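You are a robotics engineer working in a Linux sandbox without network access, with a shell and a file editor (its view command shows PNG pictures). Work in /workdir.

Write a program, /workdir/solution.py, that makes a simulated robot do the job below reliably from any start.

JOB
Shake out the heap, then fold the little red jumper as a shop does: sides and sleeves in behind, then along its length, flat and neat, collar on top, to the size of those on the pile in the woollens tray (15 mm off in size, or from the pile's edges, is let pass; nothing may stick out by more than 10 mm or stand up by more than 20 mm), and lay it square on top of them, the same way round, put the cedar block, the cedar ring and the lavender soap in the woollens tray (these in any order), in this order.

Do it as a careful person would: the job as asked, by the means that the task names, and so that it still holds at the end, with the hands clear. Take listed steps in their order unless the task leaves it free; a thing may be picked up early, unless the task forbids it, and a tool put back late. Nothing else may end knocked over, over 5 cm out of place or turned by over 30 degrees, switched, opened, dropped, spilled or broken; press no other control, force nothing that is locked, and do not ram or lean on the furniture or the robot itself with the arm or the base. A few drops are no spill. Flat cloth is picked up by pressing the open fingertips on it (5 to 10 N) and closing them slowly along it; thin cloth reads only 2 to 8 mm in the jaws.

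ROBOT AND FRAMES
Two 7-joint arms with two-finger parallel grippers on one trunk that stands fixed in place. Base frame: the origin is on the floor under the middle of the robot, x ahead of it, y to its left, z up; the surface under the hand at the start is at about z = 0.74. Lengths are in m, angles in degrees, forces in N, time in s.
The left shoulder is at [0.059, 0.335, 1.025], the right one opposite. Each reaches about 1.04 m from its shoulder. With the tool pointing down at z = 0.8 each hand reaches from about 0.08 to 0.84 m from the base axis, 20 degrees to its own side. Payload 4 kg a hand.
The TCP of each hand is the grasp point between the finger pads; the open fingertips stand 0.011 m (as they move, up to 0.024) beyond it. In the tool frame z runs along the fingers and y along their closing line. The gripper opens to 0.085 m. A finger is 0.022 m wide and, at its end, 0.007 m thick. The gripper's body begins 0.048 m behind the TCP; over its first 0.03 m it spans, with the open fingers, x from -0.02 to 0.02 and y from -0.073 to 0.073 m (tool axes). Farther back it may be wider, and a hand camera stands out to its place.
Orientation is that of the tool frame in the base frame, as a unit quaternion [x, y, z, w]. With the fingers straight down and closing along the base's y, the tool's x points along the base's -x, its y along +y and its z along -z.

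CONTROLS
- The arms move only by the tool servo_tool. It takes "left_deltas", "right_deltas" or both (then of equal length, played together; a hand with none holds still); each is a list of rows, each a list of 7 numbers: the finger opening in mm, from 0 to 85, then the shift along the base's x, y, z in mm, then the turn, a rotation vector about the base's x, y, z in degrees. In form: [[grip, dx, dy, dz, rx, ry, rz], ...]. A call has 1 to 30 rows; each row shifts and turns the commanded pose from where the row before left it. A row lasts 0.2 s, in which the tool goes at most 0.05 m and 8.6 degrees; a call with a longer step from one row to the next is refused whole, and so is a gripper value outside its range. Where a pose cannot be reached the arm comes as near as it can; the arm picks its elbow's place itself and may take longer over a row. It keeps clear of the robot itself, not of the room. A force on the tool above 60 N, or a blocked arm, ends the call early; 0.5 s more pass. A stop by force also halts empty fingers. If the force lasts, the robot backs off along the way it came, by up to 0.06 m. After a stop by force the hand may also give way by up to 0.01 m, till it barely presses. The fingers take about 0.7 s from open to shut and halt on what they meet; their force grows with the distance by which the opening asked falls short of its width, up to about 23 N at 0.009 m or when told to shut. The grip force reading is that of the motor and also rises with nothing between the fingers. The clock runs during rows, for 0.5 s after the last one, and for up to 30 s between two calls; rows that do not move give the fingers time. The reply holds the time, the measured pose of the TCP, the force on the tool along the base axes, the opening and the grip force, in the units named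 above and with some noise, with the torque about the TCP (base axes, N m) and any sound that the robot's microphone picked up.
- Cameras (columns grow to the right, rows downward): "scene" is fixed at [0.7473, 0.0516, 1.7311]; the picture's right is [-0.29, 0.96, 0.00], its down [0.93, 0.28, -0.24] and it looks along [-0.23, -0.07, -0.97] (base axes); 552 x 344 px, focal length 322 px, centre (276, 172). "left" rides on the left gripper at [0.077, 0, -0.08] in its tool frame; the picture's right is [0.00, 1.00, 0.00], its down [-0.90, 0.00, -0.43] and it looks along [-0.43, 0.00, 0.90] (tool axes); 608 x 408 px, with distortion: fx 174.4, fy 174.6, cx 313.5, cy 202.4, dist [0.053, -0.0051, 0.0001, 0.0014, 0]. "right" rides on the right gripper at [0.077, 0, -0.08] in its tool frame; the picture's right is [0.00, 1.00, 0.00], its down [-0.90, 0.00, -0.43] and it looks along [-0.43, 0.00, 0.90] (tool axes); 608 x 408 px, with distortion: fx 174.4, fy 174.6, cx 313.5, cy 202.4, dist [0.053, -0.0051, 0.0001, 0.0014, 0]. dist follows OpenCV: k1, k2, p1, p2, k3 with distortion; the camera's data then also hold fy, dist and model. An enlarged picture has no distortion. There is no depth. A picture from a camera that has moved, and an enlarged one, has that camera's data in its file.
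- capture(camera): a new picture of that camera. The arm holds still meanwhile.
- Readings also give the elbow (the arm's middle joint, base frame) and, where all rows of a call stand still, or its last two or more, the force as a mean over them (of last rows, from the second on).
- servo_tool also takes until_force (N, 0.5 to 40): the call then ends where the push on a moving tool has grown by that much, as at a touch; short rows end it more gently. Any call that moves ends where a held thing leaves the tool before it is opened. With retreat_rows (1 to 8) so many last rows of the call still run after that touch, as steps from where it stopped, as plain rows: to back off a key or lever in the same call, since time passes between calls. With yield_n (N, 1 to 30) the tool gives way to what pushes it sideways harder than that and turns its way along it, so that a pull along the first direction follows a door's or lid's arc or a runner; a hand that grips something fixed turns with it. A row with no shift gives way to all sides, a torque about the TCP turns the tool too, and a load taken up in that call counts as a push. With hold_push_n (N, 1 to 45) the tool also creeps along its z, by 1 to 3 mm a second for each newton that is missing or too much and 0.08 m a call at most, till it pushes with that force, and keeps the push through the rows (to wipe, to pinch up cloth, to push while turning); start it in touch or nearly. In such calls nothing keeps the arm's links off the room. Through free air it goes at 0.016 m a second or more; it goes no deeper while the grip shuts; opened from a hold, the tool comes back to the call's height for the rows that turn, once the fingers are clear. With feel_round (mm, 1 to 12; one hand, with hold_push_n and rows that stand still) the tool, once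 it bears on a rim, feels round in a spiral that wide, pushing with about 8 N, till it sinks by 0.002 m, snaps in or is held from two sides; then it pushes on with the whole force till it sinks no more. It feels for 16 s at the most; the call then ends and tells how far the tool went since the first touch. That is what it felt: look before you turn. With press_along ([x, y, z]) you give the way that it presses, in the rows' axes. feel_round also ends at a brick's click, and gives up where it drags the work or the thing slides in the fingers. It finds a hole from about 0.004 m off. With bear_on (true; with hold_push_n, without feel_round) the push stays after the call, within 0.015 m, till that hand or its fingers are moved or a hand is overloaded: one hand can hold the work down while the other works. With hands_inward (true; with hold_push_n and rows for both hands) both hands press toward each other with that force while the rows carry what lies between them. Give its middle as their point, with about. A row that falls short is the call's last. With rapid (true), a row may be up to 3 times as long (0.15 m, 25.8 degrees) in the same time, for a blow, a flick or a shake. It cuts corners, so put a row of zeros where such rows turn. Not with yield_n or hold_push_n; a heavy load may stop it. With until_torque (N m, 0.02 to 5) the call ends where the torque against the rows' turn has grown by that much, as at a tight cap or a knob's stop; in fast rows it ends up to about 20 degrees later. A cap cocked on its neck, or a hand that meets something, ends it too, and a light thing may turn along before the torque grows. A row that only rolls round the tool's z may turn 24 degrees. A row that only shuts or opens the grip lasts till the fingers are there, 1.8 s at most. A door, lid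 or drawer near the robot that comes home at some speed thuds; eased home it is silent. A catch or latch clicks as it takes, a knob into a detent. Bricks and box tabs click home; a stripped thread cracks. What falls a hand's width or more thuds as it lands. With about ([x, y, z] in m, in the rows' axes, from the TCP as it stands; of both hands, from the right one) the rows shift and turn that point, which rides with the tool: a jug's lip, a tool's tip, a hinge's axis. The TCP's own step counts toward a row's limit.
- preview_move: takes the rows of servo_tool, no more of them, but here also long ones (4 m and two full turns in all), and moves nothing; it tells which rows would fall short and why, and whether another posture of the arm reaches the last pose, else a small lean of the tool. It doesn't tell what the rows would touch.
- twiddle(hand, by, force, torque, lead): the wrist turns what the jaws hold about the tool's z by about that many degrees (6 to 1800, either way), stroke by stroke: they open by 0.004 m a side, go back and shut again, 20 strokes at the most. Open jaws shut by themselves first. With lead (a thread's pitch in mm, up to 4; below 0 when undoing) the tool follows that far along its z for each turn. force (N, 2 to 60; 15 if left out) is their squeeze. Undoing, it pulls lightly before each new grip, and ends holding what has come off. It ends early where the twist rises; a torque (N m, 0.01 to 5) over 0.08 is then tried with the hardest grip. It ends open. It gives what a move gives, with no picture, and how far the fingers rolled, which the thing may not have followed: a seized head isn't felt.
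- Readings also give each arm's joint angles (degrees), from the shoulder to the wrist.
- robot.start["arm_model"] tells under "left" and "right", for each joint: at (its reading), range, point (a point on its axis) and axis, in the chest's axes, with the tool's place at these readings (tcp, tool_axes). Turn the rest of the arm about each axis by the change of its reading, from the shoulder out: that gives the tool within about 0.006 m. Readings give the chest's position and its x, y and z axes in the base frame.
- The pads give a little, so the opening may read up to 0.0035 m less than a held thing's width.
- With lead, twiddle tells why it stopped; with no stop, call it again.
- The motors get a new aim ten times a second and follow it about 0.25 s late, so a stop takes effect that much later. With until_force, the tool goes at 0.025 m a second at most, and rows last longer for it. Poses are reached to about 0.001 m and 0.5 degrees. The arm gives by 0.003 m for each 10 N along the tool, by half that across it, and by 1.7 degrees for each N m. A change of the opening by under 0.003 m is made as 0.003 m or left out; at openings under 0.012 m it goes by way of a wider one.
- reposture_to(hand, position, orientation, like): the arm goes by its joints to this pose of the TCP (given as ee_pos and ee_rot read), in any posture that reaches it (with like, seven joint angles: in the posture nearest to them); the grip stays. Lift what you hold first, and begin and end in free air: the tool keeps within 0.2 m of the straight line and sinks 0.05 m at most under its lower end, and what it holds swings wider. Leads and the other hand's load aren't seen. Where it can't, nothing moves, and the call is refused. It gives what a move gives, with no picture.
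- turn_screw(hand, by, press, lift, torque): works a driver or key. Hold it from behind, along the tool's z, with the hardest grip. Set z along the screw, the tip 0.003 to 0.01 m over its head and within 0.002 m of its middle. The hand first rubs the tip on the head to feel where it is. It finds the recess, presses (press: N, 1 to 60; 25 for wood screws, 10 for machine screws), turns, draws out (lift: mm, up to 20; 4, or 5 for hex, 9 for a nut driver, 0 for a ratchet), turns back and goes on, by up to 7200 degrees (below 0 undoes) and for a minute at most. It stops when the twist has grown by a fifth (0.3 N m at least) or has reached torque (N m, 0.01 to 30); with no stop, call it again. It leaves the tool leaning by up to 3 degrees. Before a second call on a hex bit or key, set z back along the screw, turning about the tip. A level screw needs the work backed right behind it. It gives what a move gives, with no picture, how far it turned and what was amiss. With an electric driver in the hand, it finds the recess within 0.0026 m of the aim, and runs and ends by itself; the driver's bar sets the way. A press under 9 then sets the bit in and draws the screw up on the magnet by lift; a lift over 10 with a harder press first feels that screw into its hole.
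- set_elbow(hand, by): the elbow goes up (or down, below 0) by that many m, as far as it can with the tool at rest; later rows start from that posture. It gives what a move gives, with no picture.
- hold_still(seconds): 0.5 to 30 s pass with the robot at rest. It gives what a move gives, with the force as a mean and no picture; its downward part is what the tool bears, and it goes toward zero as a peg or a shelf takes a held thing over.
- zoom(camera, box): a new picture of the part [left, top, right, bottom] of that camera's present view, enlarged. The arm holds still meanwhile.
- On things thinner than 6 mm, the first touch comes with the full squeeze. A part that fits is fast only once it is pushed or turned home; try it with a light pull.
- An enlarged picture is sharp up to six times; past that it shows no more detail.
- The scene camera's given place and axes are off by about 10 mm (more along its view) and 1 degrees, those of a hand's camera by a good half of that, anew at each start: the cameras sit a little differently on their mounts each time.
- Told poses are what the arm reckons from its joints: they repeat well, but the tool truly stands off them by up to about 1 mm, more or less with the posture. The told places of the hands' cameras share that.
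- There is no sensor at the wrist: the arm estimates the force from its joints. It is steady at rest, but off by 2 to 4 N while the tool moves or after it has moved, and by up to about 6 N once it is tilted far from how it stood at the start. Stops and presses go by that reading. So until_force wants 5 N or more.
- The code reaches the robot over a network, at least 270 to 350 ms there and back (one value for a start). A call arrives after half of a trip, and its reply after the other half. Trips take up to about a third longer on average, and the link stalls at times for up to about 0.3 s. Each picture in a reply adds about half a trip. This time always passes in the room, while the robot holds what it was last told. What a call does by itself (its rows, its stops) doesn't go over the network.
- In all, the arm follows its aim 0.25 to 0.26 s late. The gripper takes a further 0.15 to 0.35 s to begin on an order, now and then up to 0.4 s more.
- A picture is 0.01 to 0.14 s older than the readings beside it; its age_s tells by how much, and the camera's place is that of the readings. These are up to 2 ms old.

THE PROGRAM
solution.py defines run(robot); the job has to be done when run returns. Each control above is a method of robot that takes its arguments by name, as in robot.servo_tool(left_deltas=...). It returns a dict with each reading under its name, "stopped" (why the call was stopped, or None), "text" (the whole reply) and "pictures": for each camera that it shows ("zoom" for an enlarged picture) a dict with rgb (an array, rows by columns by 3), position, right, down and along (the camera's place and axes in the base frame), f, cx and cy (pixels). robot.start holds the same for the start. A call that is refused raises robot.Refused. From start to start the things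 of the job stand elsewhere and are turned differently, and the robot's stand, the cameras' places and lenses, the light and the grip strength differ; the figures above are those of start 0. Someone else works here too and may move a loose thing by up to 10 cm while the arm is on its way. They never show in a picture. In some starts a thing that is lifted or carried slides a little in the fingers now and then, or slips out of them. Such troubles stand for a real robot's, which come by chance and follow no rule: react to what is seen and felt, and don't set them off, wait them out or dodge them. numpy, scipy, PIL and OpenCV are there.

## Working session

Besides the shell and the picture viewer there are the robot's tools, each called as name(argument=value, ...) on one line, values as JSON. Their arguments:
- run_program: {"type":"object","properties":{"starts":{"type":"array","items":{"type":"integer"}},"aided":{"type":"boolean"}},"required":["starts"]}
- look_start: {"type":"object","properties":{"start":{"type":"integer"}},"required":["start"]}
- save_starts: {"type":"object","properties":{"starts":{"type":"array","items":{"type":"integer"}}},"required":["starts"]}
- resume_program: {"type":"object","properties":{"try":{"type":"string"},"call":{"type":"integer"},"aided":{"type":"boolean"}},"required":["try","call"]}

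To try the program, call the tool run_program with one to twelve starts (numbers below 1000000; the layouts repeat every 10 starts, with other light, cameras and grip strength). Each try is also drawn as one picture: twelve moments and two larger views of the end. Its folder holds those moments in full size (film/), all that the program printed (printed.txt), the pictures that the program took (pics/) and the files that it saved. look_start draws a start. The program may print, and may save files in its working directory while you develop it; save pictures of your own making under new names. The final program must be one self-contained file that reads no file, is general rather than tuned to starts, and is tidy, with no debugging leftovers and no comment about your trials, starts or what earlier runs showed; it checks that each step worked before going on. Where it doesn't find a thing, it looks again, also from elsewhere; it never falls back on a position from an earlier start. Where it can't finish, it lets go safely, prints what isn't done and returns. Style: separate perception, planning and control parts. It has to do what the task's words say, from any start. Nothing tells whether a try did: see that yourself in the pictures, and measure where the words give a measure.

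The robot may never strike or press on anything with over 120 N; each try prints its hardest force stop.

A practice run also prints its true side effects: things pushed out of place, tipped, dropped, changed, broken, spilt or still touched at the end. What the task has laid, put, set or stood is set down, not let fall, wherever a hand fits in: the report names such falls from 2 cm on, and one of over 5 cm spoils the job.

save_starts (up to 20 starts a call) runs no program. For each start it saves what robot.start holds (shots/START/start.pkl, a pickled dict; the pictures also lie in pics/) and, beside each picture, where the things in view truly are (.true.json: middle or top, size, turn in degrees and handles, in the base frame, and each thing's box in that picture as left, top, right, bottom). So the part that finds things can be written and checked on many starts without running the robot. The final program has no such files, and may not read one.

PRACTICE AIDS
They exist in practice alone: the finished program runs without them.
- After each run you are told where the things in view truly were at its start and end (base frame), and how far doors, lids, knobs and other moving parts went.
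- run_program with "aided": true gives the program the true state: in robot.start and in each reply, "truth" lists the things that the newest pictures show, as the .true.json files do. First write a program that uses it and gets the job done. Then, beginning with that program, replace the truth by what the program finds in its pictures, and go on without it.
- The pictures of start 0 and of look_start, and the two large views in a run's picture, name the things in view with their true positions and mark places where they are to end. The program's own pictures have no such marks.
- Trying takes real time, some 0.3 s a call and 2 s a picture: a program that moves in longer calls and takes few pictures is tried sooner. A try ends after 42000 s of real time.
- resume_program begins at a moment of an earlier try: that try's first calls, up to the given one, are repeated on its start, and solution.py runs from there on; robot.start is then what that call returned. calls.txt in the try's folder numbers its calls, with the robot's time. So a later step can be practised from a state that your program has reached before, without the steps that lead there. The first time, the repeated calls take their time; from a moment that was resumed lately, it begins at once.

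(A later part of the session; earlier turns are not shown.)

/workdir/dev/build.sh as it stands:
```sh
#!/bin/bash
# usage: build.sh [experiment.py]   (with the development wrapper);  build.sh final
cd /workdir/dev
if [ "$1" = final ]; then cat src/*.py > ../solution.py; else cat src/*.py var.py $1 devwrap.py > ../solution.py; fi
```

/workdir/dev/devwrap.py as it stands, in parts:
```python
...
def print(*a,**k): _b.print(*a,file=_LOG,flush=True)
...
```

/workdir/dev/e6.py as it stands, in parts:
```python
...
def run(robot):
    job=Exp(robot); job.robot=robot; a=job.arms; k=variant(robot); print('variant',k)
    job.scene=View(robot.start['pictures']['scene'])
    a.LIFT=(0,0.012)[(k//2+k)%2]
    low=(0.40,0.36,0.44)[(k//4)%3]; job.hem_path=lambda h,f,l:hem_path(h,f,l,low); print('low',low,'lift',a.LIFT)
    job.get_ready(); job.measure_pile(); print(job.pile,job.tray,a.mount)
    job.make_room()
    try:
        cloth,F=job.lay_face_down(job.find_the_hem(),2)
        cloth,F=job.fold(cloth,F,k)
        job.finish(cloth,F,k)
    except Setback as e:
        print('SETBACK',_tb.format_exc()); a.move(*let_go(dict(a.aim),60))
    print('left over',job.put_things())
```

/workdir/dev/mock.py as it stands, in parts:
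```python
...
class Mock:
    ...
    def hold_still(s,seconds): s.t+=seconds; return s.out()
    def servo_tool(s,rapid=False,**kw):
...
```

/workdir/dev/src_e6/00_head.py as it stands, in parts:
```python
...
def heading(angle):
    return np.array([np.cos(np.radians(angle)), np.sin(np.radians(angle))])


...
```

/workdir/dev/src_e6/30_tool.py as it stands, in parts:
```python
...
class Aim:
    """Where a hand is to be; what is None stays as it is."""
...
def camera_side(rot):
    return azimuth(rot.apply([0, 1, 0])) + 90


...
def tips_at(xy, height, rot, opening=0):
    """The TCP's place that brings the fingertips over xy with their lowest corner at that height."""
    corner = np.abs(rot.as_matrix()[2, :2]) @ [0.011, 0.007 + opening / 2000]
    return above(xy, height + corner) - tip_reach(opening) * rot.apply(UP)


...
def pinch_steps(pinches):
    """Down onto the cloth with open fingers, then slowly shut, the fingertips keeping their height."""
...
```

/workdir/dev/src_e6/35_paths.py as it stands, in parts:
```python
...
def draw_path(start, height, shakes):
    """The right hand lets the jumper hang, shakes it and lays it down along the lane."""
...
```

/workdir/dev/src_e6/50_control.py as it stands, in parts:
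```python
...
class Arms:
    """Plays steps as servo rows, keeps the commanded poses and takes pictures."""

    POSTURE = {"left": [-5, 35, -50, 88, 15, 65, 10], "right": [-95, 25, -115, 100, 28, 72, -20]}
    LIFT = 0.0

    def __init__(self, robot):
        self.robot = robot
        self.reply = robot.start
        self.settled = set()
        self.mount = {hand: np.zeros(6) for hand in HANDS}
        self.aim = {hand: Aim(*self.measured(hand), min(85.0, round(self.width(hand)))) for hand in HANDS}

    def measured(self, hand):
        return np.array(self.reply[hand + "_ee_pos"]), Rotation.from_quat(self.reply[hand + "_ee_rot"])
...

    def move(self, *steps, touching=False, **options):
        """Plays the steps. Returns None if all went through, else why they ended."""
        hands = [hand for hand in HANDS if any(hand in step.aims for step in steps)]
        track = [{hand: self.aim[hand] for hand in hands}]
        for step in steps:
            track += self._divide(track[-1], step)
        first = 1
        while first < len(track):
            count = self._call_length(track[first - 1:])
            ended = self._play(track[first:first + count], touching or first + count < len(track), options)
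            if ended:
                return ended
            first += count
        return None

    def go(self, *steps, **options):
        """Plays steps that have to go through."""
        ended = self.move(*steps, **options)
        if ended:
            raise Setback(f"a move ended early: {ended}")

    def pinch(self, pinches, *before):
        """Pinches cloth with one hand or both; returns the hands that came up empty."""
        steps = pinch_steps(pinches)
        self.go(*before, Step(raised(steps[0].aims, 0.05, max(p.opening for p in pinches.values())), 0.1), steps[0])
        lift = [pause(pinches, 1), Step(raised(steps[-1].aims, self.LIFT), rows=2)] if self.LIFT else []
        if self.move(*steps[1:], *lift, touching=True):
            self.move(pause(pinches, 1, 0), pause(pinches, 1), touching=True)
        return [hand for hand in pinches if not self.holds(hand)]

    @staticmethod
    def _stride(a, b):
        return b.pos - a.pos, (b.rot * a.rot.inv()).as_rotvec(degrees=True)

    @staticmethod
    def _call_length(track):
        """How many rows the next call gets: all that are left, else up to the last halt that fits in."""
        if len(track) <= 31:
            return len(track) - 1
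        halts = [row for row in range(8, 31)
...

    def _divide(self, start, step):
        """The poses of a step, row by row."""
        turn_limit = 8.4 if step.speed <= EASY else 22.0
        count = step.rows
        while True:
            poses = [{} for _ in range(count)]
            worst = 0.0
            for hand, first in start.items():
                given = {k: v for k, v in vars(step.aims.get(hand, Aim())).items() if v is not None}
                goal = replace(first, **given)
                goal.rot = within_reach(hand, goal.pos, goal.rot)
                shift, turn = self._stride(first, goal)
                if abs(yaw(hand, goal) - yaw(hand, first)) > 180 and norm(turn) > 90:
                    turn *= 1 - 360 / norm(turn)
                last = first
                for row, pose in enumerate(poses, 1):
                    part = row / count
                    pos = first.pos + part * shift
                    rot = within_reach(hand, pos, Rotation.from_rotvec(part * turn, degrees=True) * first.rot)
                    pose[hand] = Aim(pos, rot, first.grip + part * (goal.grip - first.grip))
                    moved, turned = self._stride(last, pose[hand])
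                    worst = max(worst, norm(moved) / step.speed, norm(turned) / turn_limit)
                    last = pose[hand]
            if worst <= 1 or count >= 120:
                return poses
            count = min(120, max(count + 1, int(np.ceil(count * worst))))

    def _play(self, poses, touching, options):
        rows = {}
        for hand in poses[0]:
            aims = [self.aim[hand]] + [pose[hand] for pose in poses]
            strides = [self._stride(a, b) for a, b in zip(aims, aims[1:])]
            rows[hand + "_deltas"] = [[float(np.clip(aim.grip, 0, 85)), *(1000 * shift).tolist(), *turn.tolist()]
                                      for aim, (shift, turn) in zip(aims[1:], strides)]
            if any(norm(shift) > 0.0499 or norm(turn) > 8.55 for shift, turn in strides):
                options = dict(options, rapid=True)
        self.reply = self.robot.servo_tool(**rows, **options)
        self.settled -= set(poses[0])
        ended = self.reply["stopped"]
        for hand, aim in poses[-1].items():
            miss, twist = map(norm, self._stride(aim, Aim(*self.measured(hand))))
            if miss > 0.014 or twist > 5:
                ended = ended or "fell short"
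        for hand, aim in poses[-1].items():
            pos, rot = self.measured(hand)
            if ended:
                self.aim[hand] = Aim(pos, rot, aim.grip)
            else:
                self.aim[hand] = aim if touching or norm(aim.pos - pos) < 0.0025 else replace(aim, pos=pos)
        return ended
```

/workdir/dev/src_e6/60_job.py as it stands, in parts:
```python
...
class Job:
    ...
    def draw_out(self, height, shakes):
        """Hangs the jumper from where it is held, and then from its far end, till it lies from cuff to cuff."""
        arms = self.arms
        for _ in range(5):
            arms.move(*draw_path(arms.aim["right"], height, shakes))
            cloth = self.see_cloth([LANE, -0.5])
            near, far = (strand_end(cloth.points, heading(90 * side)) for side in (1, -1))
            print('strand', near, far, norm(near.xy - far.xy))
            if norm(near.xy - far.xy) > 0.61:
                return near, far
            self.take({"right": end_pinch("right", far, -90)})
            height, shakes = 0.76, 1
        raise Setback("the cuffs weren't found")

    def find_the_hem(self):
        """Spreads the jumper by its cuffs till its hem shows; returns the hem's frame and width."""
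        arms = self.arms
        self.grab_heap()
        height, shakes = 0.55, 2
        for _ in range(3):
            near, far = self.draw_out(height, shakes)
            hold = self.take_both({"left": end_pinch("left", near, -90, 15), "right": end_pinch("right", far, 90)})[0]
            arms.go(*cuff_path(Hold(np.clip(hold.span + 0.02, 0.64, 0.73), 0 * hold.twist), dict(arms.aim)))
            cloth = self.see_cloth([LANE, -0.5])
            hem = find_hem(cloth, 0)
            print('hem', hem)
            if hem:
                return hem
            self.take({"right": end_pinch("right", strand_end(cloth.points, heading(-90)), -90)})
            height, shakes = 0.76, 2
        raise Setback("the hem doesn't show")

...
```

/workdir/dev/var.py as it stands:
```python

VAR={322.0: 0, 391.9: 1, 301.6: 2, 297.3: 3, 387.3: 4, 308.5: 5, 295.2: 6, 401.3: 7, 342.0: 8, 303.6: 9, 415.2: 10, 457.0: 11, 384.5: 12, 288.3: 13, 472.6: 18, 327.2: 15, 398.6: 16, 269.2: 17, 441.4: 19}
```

```bash
cd /workdir/runs; for k in 1 2 5 0; do echo == $k; grep -B7 Traceback 010_start$k/log.txt | cut -c1-200; done; tail -5 010_start6/log.txt | cut -c1-200; cat 010_start6/printed.txt; echo; for k in 0 1 2 3 4 5 7 8 9 10 11; do grep -E "^\[" 010_start$k/log.txt | awk '{s+=$4} END{printf "%d ", s}'; grep real 010_start$k/log.txt; done; echo; echo 006; for k in 0 1 2 3 4 5 7 8 9 10 11; do grep -E "^\[[0-9]+\] servo" 006_start$k/log.txt | awk '{print $4+0, $3}' | sort -n | tail -3 | tr '\n' ';'; echo; done
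```

```text
== 1
[24] servo n5r 6s t=61.3 R[0.618,-0.099,1.106] w85.3 F[-0.9,-2.6,-1.8] q[10,32,-26,57,16,79,-9]
[25] capture right T [[0.484,-0.216,0.745],[0.559,-0.398,0.743],[0.496,-0.355,0.748],[0.416,-0.318,0.743]] [0.537, -0.288, 0.741] 0.2 0.828
[26] repos n0 12s t=67.8 R[0.43,-0.4,1.13] w85.3 F[3.5,-1.6,-1.4] q[-85,22,-98,91,24,80,-13]
[27] capture right T [[0.484,-0.216,0.745],[0.559,-0.398,0.743],[0.496,-0.355,0.748],[0.416,-0.318,0.743]] [0.537, -0.288, 0.741] 0.2 0.828
[28] servo n5r 6s t=70.9 R[0.463,-0.304,0.848] w85.3 F[2.5,-1.8,-2.3] q[-16,31,-27,110,20,44,-83]
[29] servo n3 25s t=72.3 R[0.462,-0.304,0.785] w85.3 F[1.9,-3.0,-0.3] q[-11,38,-22,113,25,33,-87]
[30] servo n1 190s t=75.1 R[0.462,-0.304,0.787] w11.6 F[2.9,-0.3,1.7] q[-11,38,-22,113,25,33,-87]
Traceback (most recent call last):
== 2
[24] servo n5r 4s t=62.6 R[0.617,-0.096,1.104] w85.3 F[-2.0,0.1,0.2] q[11,32,-24,56,14,80,-8]
[25] capture right T [[0.377,-0.369,0.742],[0.375,-0.301,0.743],[0.463,-0.256,0.753],[0.527,-0.364,0.745]] [0.486, -0.276, 0.742] 0.2 0.81
[26] repos n0 11s t=68.4 R[0.43,-0.4,1.13] w85.3 F[0.2,2.7,-0.2] q[-85,21,-98,91,24,80,-13]
[27] capture right T [[0.377,-0.369,0.742],[0.375,-0.301,0.743],[0.463,-0.256,0.753],[0.527,-0.364,0.745]] [0.486, -0.276, 0.742] 0.2 0.81
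[28] servo n5r 6s t=71.6 R[0.477,-0.322,0.848] w85.3 F[-0.2,0.4,2.2] q[-17,32,-26,108,20,44,-80]
[29] servo n3 44s t=73.9 R[0.477,-0.322,0.785] w85.3 F[-0.4,0.9,1.2] q[-14,39,-21,111,24,34,-83]
[30] servo n1 166s t=77.0 R[0.478,-0.322,0.786] w10.8 F[-1.2,0.6,1.2] q[-14,39,-21,111,24,35,-83]
Traceback (most recent call last):
== 5
[24] servo n5r 5s t=61.7 R[0.618,-0.099,1.106] w85.1 F[0.3,0.0,-1.5] q[10,32,-25,57,15,79,-8]
[25] capture right T [[0.446,-0.414,0.745],[0.371,-0.232,0.743],[0.435,-0.275,0.748],[0.514,-0.312,0.743]] [0.393, -0.342, 0.741] 0.2 0.828
[26] repos n0 12s t=68.3 R[0.43,-0.4,1.13] w85.1 F[0.9,-3.2,0.2] q[-85,22,-98,91,24,80,-14]
[27] capture right T [[0.446,-0.414,0.745],[0.371,-0.232,0.743],[0.435,-0.275,0.748],[0.514,-0.312,0.743]] [0.393, -0.342, 0.741] 0.2 0.828
[28] servo n5r 6s t=71.5 R[0.467,-0.318,0.849] w85.1 F[0.3,-1.7,1.8] q[-18,32,-27,110,20,44,-81]
[29] servo n3 18s t=72.9 R[0.468,-0.318,0.786] w85.1 F[0.1,-2.1,0.4] q[-14,38,-22,113,25,34,-85]
[30] servo n1 174s t=75.9 R[0.467,-0.318,0.787] w12.1 F[0.0,-2.4,2.3] q[-14,38,-22,113,24,34,-84]
Traceback (most recent call last):
== 0
[36] servo n3r 5s t=81.9 R[0.618,-0.099,1.106] w85.1 F[-0.4,-0.2,-1.1] q[3,35,-41,56,26,81,-14]
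[37] capture right T [[0.484,-0.216,0.745],[0.559,-0.398,0.743],[0.496,-0.355,0.748],[0.416,-0.318,0.743]] [0.537, -0.288, 0.741] 0.2 0.828
[38] repos n0 11s t=87.6 R[0.43,-0.4,1.13] w85.1 F[0.9,-0.1,-0.5] q[-85,21,-98,91,24,80,-13]
[39] capture right T [[0.484,-0.216,0.745],[0.559,-0.398,0.743],[0.496,-0.355,0.748],[0.416,-0.318,0.743]] [0.537, -0.288, 0.741] 0.2 0.828
[40] servo n5r 7s t=90.9 R[0.462,-0.305,0.848] w85.1 F[-0.8,-0.7,1.4] q[-16,31,-27,110,20,43,-83]
[41] servo n3 33s t=92.3 R[0.462,-0.305,0.786] w85.1 F[-0.2,-0.3,0.2] q[-12,38,-22,114,25,33,-86]
[42] servo n1 241s t=95.9 R[0.463,-0.305,0.787] w12.8 F[-0.3,-0.8,3.2] q[-12,38,-22,114,24,33,-86]
Traceback (most recent call last):
[38] repos n0 12s t=88.1 R[0.43,-0.4,1.13] w85.1 F[-0.6,0.3,-1.5] q[-84,22,-98,91,24,80,-14]
[39] capture right T [[0.446,-0.414,0.745],[0.371,-0.232,0.743],[0.435,-0.275,0.748],[0.514,-0.312,0.743]] [0.393, -0.342, 0.741] 0.2 0.828
[40] servo n5r 8s t=91.9 R[0.465,-0.32,0.849] w85.1 F[-0.8,1.4,-0.3] q[-18,31,-27,110,21,43,-81]
[41] servo n3 29s t=93.3 R[0.465,-0.32,0.786] w85.1 F[-0.9,0.7,-0.2] q[-14,38,-22,113,25,33,-85]
[42] servo n1 205s t=96.2 R[0.464,-0.32,0.787] w13.1 F[-1.7,1.1,3.4] q[-14,38,-22,113,25,33,-84]

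460 real 1075
353 real 971
344 real 952
340 real 946
405 real 1017
332 real 956
361 real 967
456 real 1072
347 real 970
427 real 1048
386 real 1010

006
321 n14r;340 n8;387 n17r;
252 n14r;322 n9;477 n17r;
297 n9;329 n14r;397 n17r;
240 n1;321 n14r;372 n17r;
394 n17r;421 n14r;497 n9r;
338 n17r;395 n14r;434 n1;
308 n14r;322 n8;366 n17r;
280 n9;355 n14r;398 n17r;
322 n14r;337 n1;440 n17r;
264 n9;319 n14r;448 n17r;
340 n9;341 n14r;384 n17r;
```

```bash
cd /workdir/runs; python3 - <<'E'
import re,glob
for f in sorted(glob.glob('006_start*/log.txt')):
    t0=0; prev=''
    for l in open(f):
        m=re.match(r'\[(\d+)\] (\w+) n(\d+)(r?) (\d+)s t=([\d.]+)',l)
        if m:
            dt=float(m[6])-t0; t0=float(m[6]); n=int(m[3])
            ws=re.findall(r' w([\d.]+)',l); pw=re.findall(r' w([\d.]+)',prev)
            if m[2]=='servo' and n in(7,8,9) and ws and pw and max(map(float,ws))<10 and min(map(float,pw))>20 and f[9] in '0789': print(f[4:11],m[1],n,round(dt,1),m[5],'pw',pw,'w',ws,re.findall(r'F\[[^\]]*\]',l),re.findall(r'([LR])\[[^,]*,[^,]*,([^\]]*)\]',l))
            prev=l
E
sed -n '/^def pinch_steps/,/^$/p' ../dev/src_e5/30_tool.py
```

```text
start0/ 35 9 3.1 200 pw ['70.4'] w ['4.8'] ['F[-2.3,1.3,11.1]'] [('R', '0.766')]
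start0/ 53 8 7.9 227 pw ['44.2', '44.5'] w ['3.8', '4.5'] ['F[-0.5,-2.5,3.4]', 'F[0.4,-1.0,8.1]'] [('L', '0.768'), ('R', '0.767')]
start0/ 62 8 8.4 340 pw ['44.2', '44.5'] w ['6.1', '4.5'] ['F[-2.0,-2.0,3.1]', 'F[-1.7,-0.6,8.9]'] [('L', '0.768'), ('R', '0.767')]
start0/ 79 9 3.9 59 pw ['66.6'] w ['6.7'] ['F[-1.1,0.6,17.0]'] [('R', '0.766')]
start0/ 87 8 8.1 169 pw ['30.1'] w ['1.9'] ['F[-0.1,-1.7,8.3]'] [('R', '0.765')]
start0/ 95 8 7.9 193 pw ['36.5'] w ['5.8'] ['F[-0.9,-2.2,24.2]'] [('R', '0.771')]
start0/ 111 8 8.4 234 pw ['30.1'] w ['6.1'] ['F[-1.7,-3.8,15.5]'] [('R', '0.769')]
start0/ 119 8 3.8 8 pw ['40.3', '40.6'] w ['0.0', '0.0'] ['F[-2.5,-1.8,4.3]', 'F[0.3,-0.9,11.5]'] [('L', '0.766'), ('R', '0.766')]
start0/ 124 9 3.8 8 pw ['67.8', '67.8'] w ['9.6', '3.2'] ['F[-1.8,-1.6,-2.2]', 'F[-0.4,-0.1,-0.3]'] [('L', '0.766'), ('R', '0.766')]
start7/ 35 9 3.6 205 pw ['70.5'] w ['4.5'] ['F[2.8,0.8,8.7]'] [('R', '0.766')]
start7/ 41 9 3.3 96 pw ['70.5'] w ['4.8'] ['F[-3.3,-1.3,4.0]'] [('L', '0.766')]
start7/ 52 8 8.7 322 pw ['32.4', '31.5'] w ['2.7', '3.3'] ['F[-0.7,0.5,5.8]', 'F[2.5,-0.8,8.5]'] [('L', '0.768'), ('R', '0.767')]
start7/ 61 8 8.3 268 pw ['32.4', '32.4'] w ['3.3', '3.3'] ['F[-2.2,-0.5,3.9]', 'F[2.7,0.2,9.2]'] [('L', '0.767'), ('R', '0.767')]
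start7/ 70 9 3.3 61 pw ['66.3'] w ['4.5'] ['F[1.7,4.1,9.3]'] [('R', '0.766')]
start7/ 78 8 8.3 236 pw ['36.3'] w ['6.3'] ['F[1.2,2.3,21.1]'] [('R', '0.769')]
start7/ 86 8 3.8 60 pw ['30.3'] w ['2.7'] ['F[1.3,3.9,8.5]'] [('R', '0.766')]
start7/ 94 8 3.8 71 pw ['36.0'] w ['3.6'] ['F[1.2,-2.7,15.4]'] [('R', '0.766')]
start7/ 102 9 3.2 40 pw ['66.0'] w ['4.5'] ['F[1.0,2.3,6.6]'] [('R', '0.764')]
start7/ 110 8 4.1 67 pw ['30.0'] w ['3.6'] ['F[2.3,0.6,9.3]'] [('R', '0.766')]
start7/ 118 8 8.2 184 pw ['39.9', '39.6'] w ['4.5', '6.0'] ['F[-0.3,-0.2,5.4]', 'F[5.2,1.3,13.5]'] [('L', '0.767'), ('R', '0.769')]
start7/ 127 8 8.5 269 pw ['44.1', '44.4'] w ['6.3', '5.7'] ['F[1.6,-3.0,4.1]', 'F[1.2,6.1,10.0]'] [('L', '0.771'), ('R', '0.768')]
start8/ 35 9 3.4 223 pw ['70.5'] w ['5.2'] ['F[-1.4,1.1,9.8]'] [('R', '0.766')]
start8/ 41 9 3.7 112 pw ['69.9'] w ['5.5'] ['F[-2.1,0.3,4.9]'] [('L', '0.767')]
start8/ 52 9 8.8 251 pw ['54.5', '54.5'] w ['3.5', '4.1'] ['F[0.2,-0.1,5.7]', 'F[0.0,-0.3,7.6]'] [('L', '0.769'), ('R', '0.767')]
start8/ 61 9 8.4 280 pw ['54.5', '53.9'] w ['4.9', '3.5'] ['F[-3.1,-3.6,4.6]', 'F[-1.0,3.7,9.0]'] [('L', '0.769'), ('R', '0.767')]
start8/ 70 8 3.5 74 pw ['36.5'] w ['2.3'] ['F[1.6,3.4,15.6]'] [('R', '0.767')]
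start8/ 78 9 3.1 41 pw ['66.4'] w ['4.9'] ['F[1.5,3.0,6.4]'] [('R', '0.765')]
start8/ 86 8 7.7 184 pw ['44.1'] w ['4.1'] ['F[1.3,3.9,8.7]'] [('R', '0.766')]
start8/ 94 8 8.0 193 pw ['36.5'] w ['6.4'] ['F[0.9,-3.3,16.3]'] [('R', '0.766')]
start8/ 102 9 3.5 51 pw ['66.4'] w ['6.1'] ['F[1.0,1.1,8.6]'] [('R', '0.766')]
start8/ 110 8 3.2 87 pw ['30.4'] w ['2.3'] ['F[1.1,-2.0,10.5]'] [('R', '0.766')]
start8/ 118 8 7.9 215 pw ['40.0', '40.0'] w ['4.9', '4.9'] ['F[2.9,0.5,8.9]', 'F[5.0,0.9,15.8]'] [('L', '0.771'), ('R', '0.768')]
start8/ 129 9 3.3 125 pw ['80.0'] w ['1.7'] ['F[1.6,0.9,9.6]'] [('R', '0.769')]
start9/ 35 9 3.4 286 pw ['70.5'] w ['5.2'] ['F[-0.4,0.2,13.3]'] [('R', '0.766')]
start9/ 41 9 3.1 105 pw ['70.5'] w ['4.3'] ['F[-1.2,-1.7,6.3]'] [('L', '0.766')]
start9/ 52 8 8.3 243 pw ['44.4', '44.1'] w ['3.5', '2.9'] ['F[1.3,-0.6,4.7]', 'F[0.2,0.9,11.9]'] [('L', '0.768'), ('R', '0.767')]
start9/ 61 8 8.0 277 pw ['44.4', '44.4'] w ['3.2', '3.5'] ['F[0.0,-0.8,5.5]', 'F[-0.4,2.5,12.4]'] [('L', '0.768'), ('R', '0.767')]
start9/ 70 8 7.7 190 pw ['36.0'] w ['5.5'] ['F[-1.2,4.4,17.0]'] [('R', '0.768')]
start9/ 78 9 3.2 45 pw ['66.1'] w ['4.9'] ['F[-3.7,4.7,8.7]'] [('R', '0.766')]
start9/ 86 8 3.9 69 pw ['44.7'] w ['4.9'] ['F[-1.2,4.2,10.7]'] [('R', '0.766')]
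start9/ 94 9 3.4 58 pw ['66.4'] w ['4.1'] ['F[0.1,1.3,7.5]'] [('R', '0.764')]
start9/ 102 8 7.8 141 pw ['36.5'] w ['6.1'] ['F[0.2,-2.0,14.6]'] [('R', '0.766')]
start9/ 110 8 4.0 69 pw ['29.9'] w ['3.2'] ['F[-0.9,-0.3,11.5]'] [('R', '0.768')]
start9/ 118 8 8.4 232 pw ['40.3', '40.3'] w ['2.9', '4.3'] ['F[-0.4,-0.8,3.4]', 'F[3.5,-1.2,13.5]'] [('L', '0.766'), ('R', '0.768')]
start9/ 127 9 4.2 96 pw ['72.5', '72.5'] w ['5.5', '3.5'] ['F[0.0,0.3,4.8]', 'F[-0.5,0.1,7.7]'] [('L', '0.769'), ('R', '0.768')]
def pinch_steps(pinches):
    """Down onto the cloth with open fingers, then slowly shut, the fingertips keeping their height."""
    def stage(part, lift=0.0, lagging=0.0):
        return {hand: Aim(tips_at(p.xy, p.floor + lift, p.rot, min(part + lagging, 1) * p.opening), p.rot,
                          part * p.opening) for hand, p in pinches.items()}
```

```bash
cd /workdir/dev; python3 - <<'E'
import re
p='src/50_control.py'; s=open(p).read()
s=s.replace('''    def move(self, *steps, touching=False, **options):
        """Plays the steps. Returns None if all went through, else why they ended."""''','''    def move(self, *steps, touching=False, longest=13, **options):
        """Plays the steps in calls of `longest` rows at most. Returns None if all went through, else why they ended."""''')
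a=s.index("        first = 1\n"); b=s.index("    def go(")
s=s[:a]+'''        calls = np.array_split(np.arange(1, len(track)), -(-(len(track) - 1) // longest))
        for rows in calls:
            ended = self._play([track[row] for row in rows], touching or rows is not calls[-1], options)
            if ended:
                return ended
        return None

'''+s[b:]
a=s.index("    @staticmethod\n    def _call_length"); b=s.index("    def _divide")
s=s[:a]+s[b:]
s=s.replace('''        self.reply = self.robot.servo_tool(**rows, **options)
        self.settled -= set(poses[0])
        ended = self.reply["stopped"]
''','''        try:
            self.reply = self.robot.servo_tool(**rows, **options)
            ended = self.reply["stopped"]
        except self.robot.Refused as refusal:
            self.reply, ended = self.robot.hold_still(seconds=0.5), str(refusal)
        self.settled -= set(poses[0])
''')
s=s.replace("steps = pinch_steps(pinches)","steps = pinch_steps(pinches, self.NUDGE)").replace("    LIFT = 0.0\n","    LIFT = 0.0\n    NUDGE = 0.0\n")
open(p,'w').write(s)
p='src/30_tool.py'; s=open(p).read()
s=s.replace("def pinch_steps(pinches):","def pinch_steps(pinches, nudge):")
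s=s.replace('''        return {hand: Aim(tips_at(p.xy, p.floor + lift, p.rot, min(part + lagging, 1) * p.opening), p.rot,
                          part * p.opening) for hand, p in pinches.items()}''','''        return {hand: Aim(tips_at(p.xy + (part == 0) * nudge * heading(camera_side(p.rot)), p.floor + lift, p.rot,
                                  min(part + lagging, 1) * p.opening), p.rot, part * p.opening)
                for hand, p in pinches.items()}''')
open(p,'w').write(s)
p='src/60_job.py'; s=open(p).read()
s=s.replace('arms.move(*draw_path(arms.aim["right"], height, shakes))','arms.move(*draw_path(arms.aim["right"], height, shakes), longest=9)')
s=s.replace('0 * hold.twist), dict(arms.aim)))','0 * hold.twist), dict(arms.aim)), longest=11)')
open(p,'w').write(s)
p='e6.py'; s=open(p).read()
s=s.replace("a.LIFT=(0,0.012)[(k//2+k)%2]","a.LIFT=(0,0.012,0)[k%3]; a.NUDGE=(0.0016,0,0.0016)[k%3]")
open(p,'w').write(s)
E
./build.sh "e6.py dry.py"; for K in 0 1 2 3 4 5 6 7 8 9 10 11; do echo -n "$K: "; python3 mock.py $K q 2>&1 | tr '\n' ' '; grep -c -E "unreach|SHORT|SETBACK|Traceback" /tmp/log.txt; done; python3 mock.py 1 | cut -c1-100 | sed -n '/see grab/,/^body/p' | grep -v -E "capture|zoom" | sed 's/ F\[0,0,0\]//g' | head -60
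```

```text
0: awake 148.60000000000002 t 380.40000000000015 0
1: awake 156.0 t 375.95000000000016 0
2: awake 149.0 t 380.8000000000002 0
3: awake 148.0 t 367.9500000000001 0
4: awake 156.39999999999998 t 388.2000000000003 0
5: awake 148.20000000000002 t 368.1500000000001 0
6: awake 149.39999999999998 t 381.4000000000002 0
7: awake 155.2 t 374.75000000000017 0
8: awake 147.39999999999998 t 379.4000000000002 0
9: awake 147.8 t 367.3500000000001 0
10: awake 155.79999999999998 t 387.40000000000026 0
11: awake 147.2 t 367.1500000000001 0
see grab_heap 0
[39] servo n4r 0s t=58.0 R[0.46,-0.32,0.879] w85.0 q[-33,34,-50,108,32,53,-93]
[40] servo n1 0s t=59.0 R[0.46,-0.32,0.879] w85.0 q[-33,34,-50,108,32,53,-93]
[41] servo n1 0s t=60.1 R[0.46,-0.32,0.879] w5.0 q[-33,34,-50,108,32,53,-93]
[42] servo n9r 0s t=62.7 R[0.46,-0.723,1.314] w5.0 q[-44,24,-40,48,60,98,-66]
[43] servo n9r 0s t=65.4 R[0.46,-0.723,1.314] w5.0 q[-44,24,-41,48,61,98,-66]
[44] servo n9r 0s t=68.0 R[0.458,-0.247,0.924] w5.0 q[-11,33,-53,104,46,70,-133]
[45] servo n9r 0s t=70.7 R[0.458,-0.194,1.01] w70.0 q[-8,29,-58,92,38,82,-127]
[46] repos n0 0s t=73.7 R[0.42,-0.5,1.13] w70.0 q[-90,32,-101,87,34,86,-8]
see draw_out 0
strand End(xy=array([ 0.459, -0.199]), angle=90.2094968315308, width=np.float64(0.04952160751745612)
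[47] servo n7r 0s t=75.9 R[0.45,-0.576,0.87] w70.0 q[-62,41,-47,97,35,57,-94]
[48] servo n11 0s t=79.0 R[0.45,-0.576,0.891] w5.0 q[-62,39,-49,96,33,60,-93]
[49] servo n9r 0s t=81.6 R[0.453,-0.928,1.516] w5.0 q[-64,26,-46,38,73,56,-51]
[50] servo n9r 0s t=84.3 R[0.454,-0.758,1.369] w5.0 q[-70,9,-51,74,61,61,-68]
[51] servo n9r 0s t=86.9 R[0.457,-0.25,0.929] w5.0 q[-14,36,-61,105,51,75,-138]
[52] servo n9r 0s t=89.6 R[0.458,-0.194,1.011] w70.0 q[-12,33,-66,91,42,86,-131]
[53] repos n0 0s t=92.6 R[0.42,-0.5,1.13] w70.0 q[-90,32,-101,87,34,86,-8]
see draw_out 1
strand End(xy=array([ 0.459, -0.199]), angle=90.2094968315308, width=np.float64(0.04952160751745612)
[54] servo n8r 0s t=95.0 L[0.46,-0.195,0.873] w70.0 q[28,57,-48,66,35,59,19] R[0.44,-0.881,
[55] servo n11 0s t=98.1 L[0.459,-0.193,0.893] w5.0 q[27,55,-48,65,34,61,20] R[0.44,-0.88,0
[56] servo n11r 0s t=101.1 L[0.394,-0.153,1.075] w5.0 q[39,36,-46,62,40,84,11] R[0.394,-0.8
[57] servo n11r 0s t=104.2 L[0.427,-0.151,0.951] w5.0 q[29,45,-48,72,37,66,13] R[0.425,-0.8
[58] servo n11 0s t=107.2 L[0.549,-0.15,1.01] w50.0 q[29,56,-49,34,34,89,35] R[0.545,-0.857
[59] servo n4r 0s t=108.9 L[0.4,0.3,1.05] w50.0 q[-54,0,-54,107,-5,65,32]
[60] repos n0 0s t=111.9 L[0.4,0.3,1.05] w50.0 q[-40,0,-40,107,-6,65,32]
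[61] repos n0 0s t=114.9 R[0.42,-0.5,1.13] w50.0 q[-90,32,-101,87,34,86,-8]
see find_the_hem 0
hem (Frame(origin=array([ 0.319, -0.527]), angle=-12.56534837990732), 0.25511027027542427)
[62] servo n10r 0s t=117.7 L[0.357,-0.411,0.88] w40.0 q[49,70,-52,37,35,61,29] R[0.305,-0.6
[63] servo n10 0s t=120.6 L[0.357,-0.41,0.893] w5.0 q[49,69,-52,36,35,62,29] R[0.305,-0.643
[64] servo n11r 0s t=123.6 L[0.392,-0.278,1.197] w5.0 q[51,39,-44,37,43,83,16] R[0.394,-0.5
[65] servo n10r 0s t=126.5 L[0.224,-0.277,1.236] w5.0 q[56,35,-51,37,32,90,3] R[0.217,-0.51
[66] servo n10r 0s t=129.3 L[0.576,-0.277,0.939] w5.0 q[32,59,-45,51,42,51,21] R[0.582,-0.5
[67] servo n10r 0s t=132.2 L[0.664,-0.276,1.012] w38.0 q[31,62,-48,35,42,54,31] R[0.672,-0.
[68] servo n6r 0s t=134.2 L[0.4,0.3,1.05] w38.0 q[-55,0,-55,107,-5,65,32]
[69] repos n0 0s t=137.2 L[0.4,0.3,1.05] w38.0 q[-40,0,-40,107,-6,65,32]
[70] repos n0 0s t=140.2 R[0.43,-0.4,1.13] w38.0 q[-83,24,-101,91,27,82,-17]
see move_by_hem 0
hem (Frame(origin=array([ 0.68 , -0.398]), angle=-180.99346885628256), 0.2595390144082388)
body Frame(origin=array([ 0.683, -0.397]), angle=np.float64(-180.73226858365135)) 0.0056470588235294
```

```bash
cd /workdir/dev; ./build.sh e6.py; grep -c "_see\b" ../solution.py; rm -r src_e6; cp -r src src_e6
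```

```text
0
```

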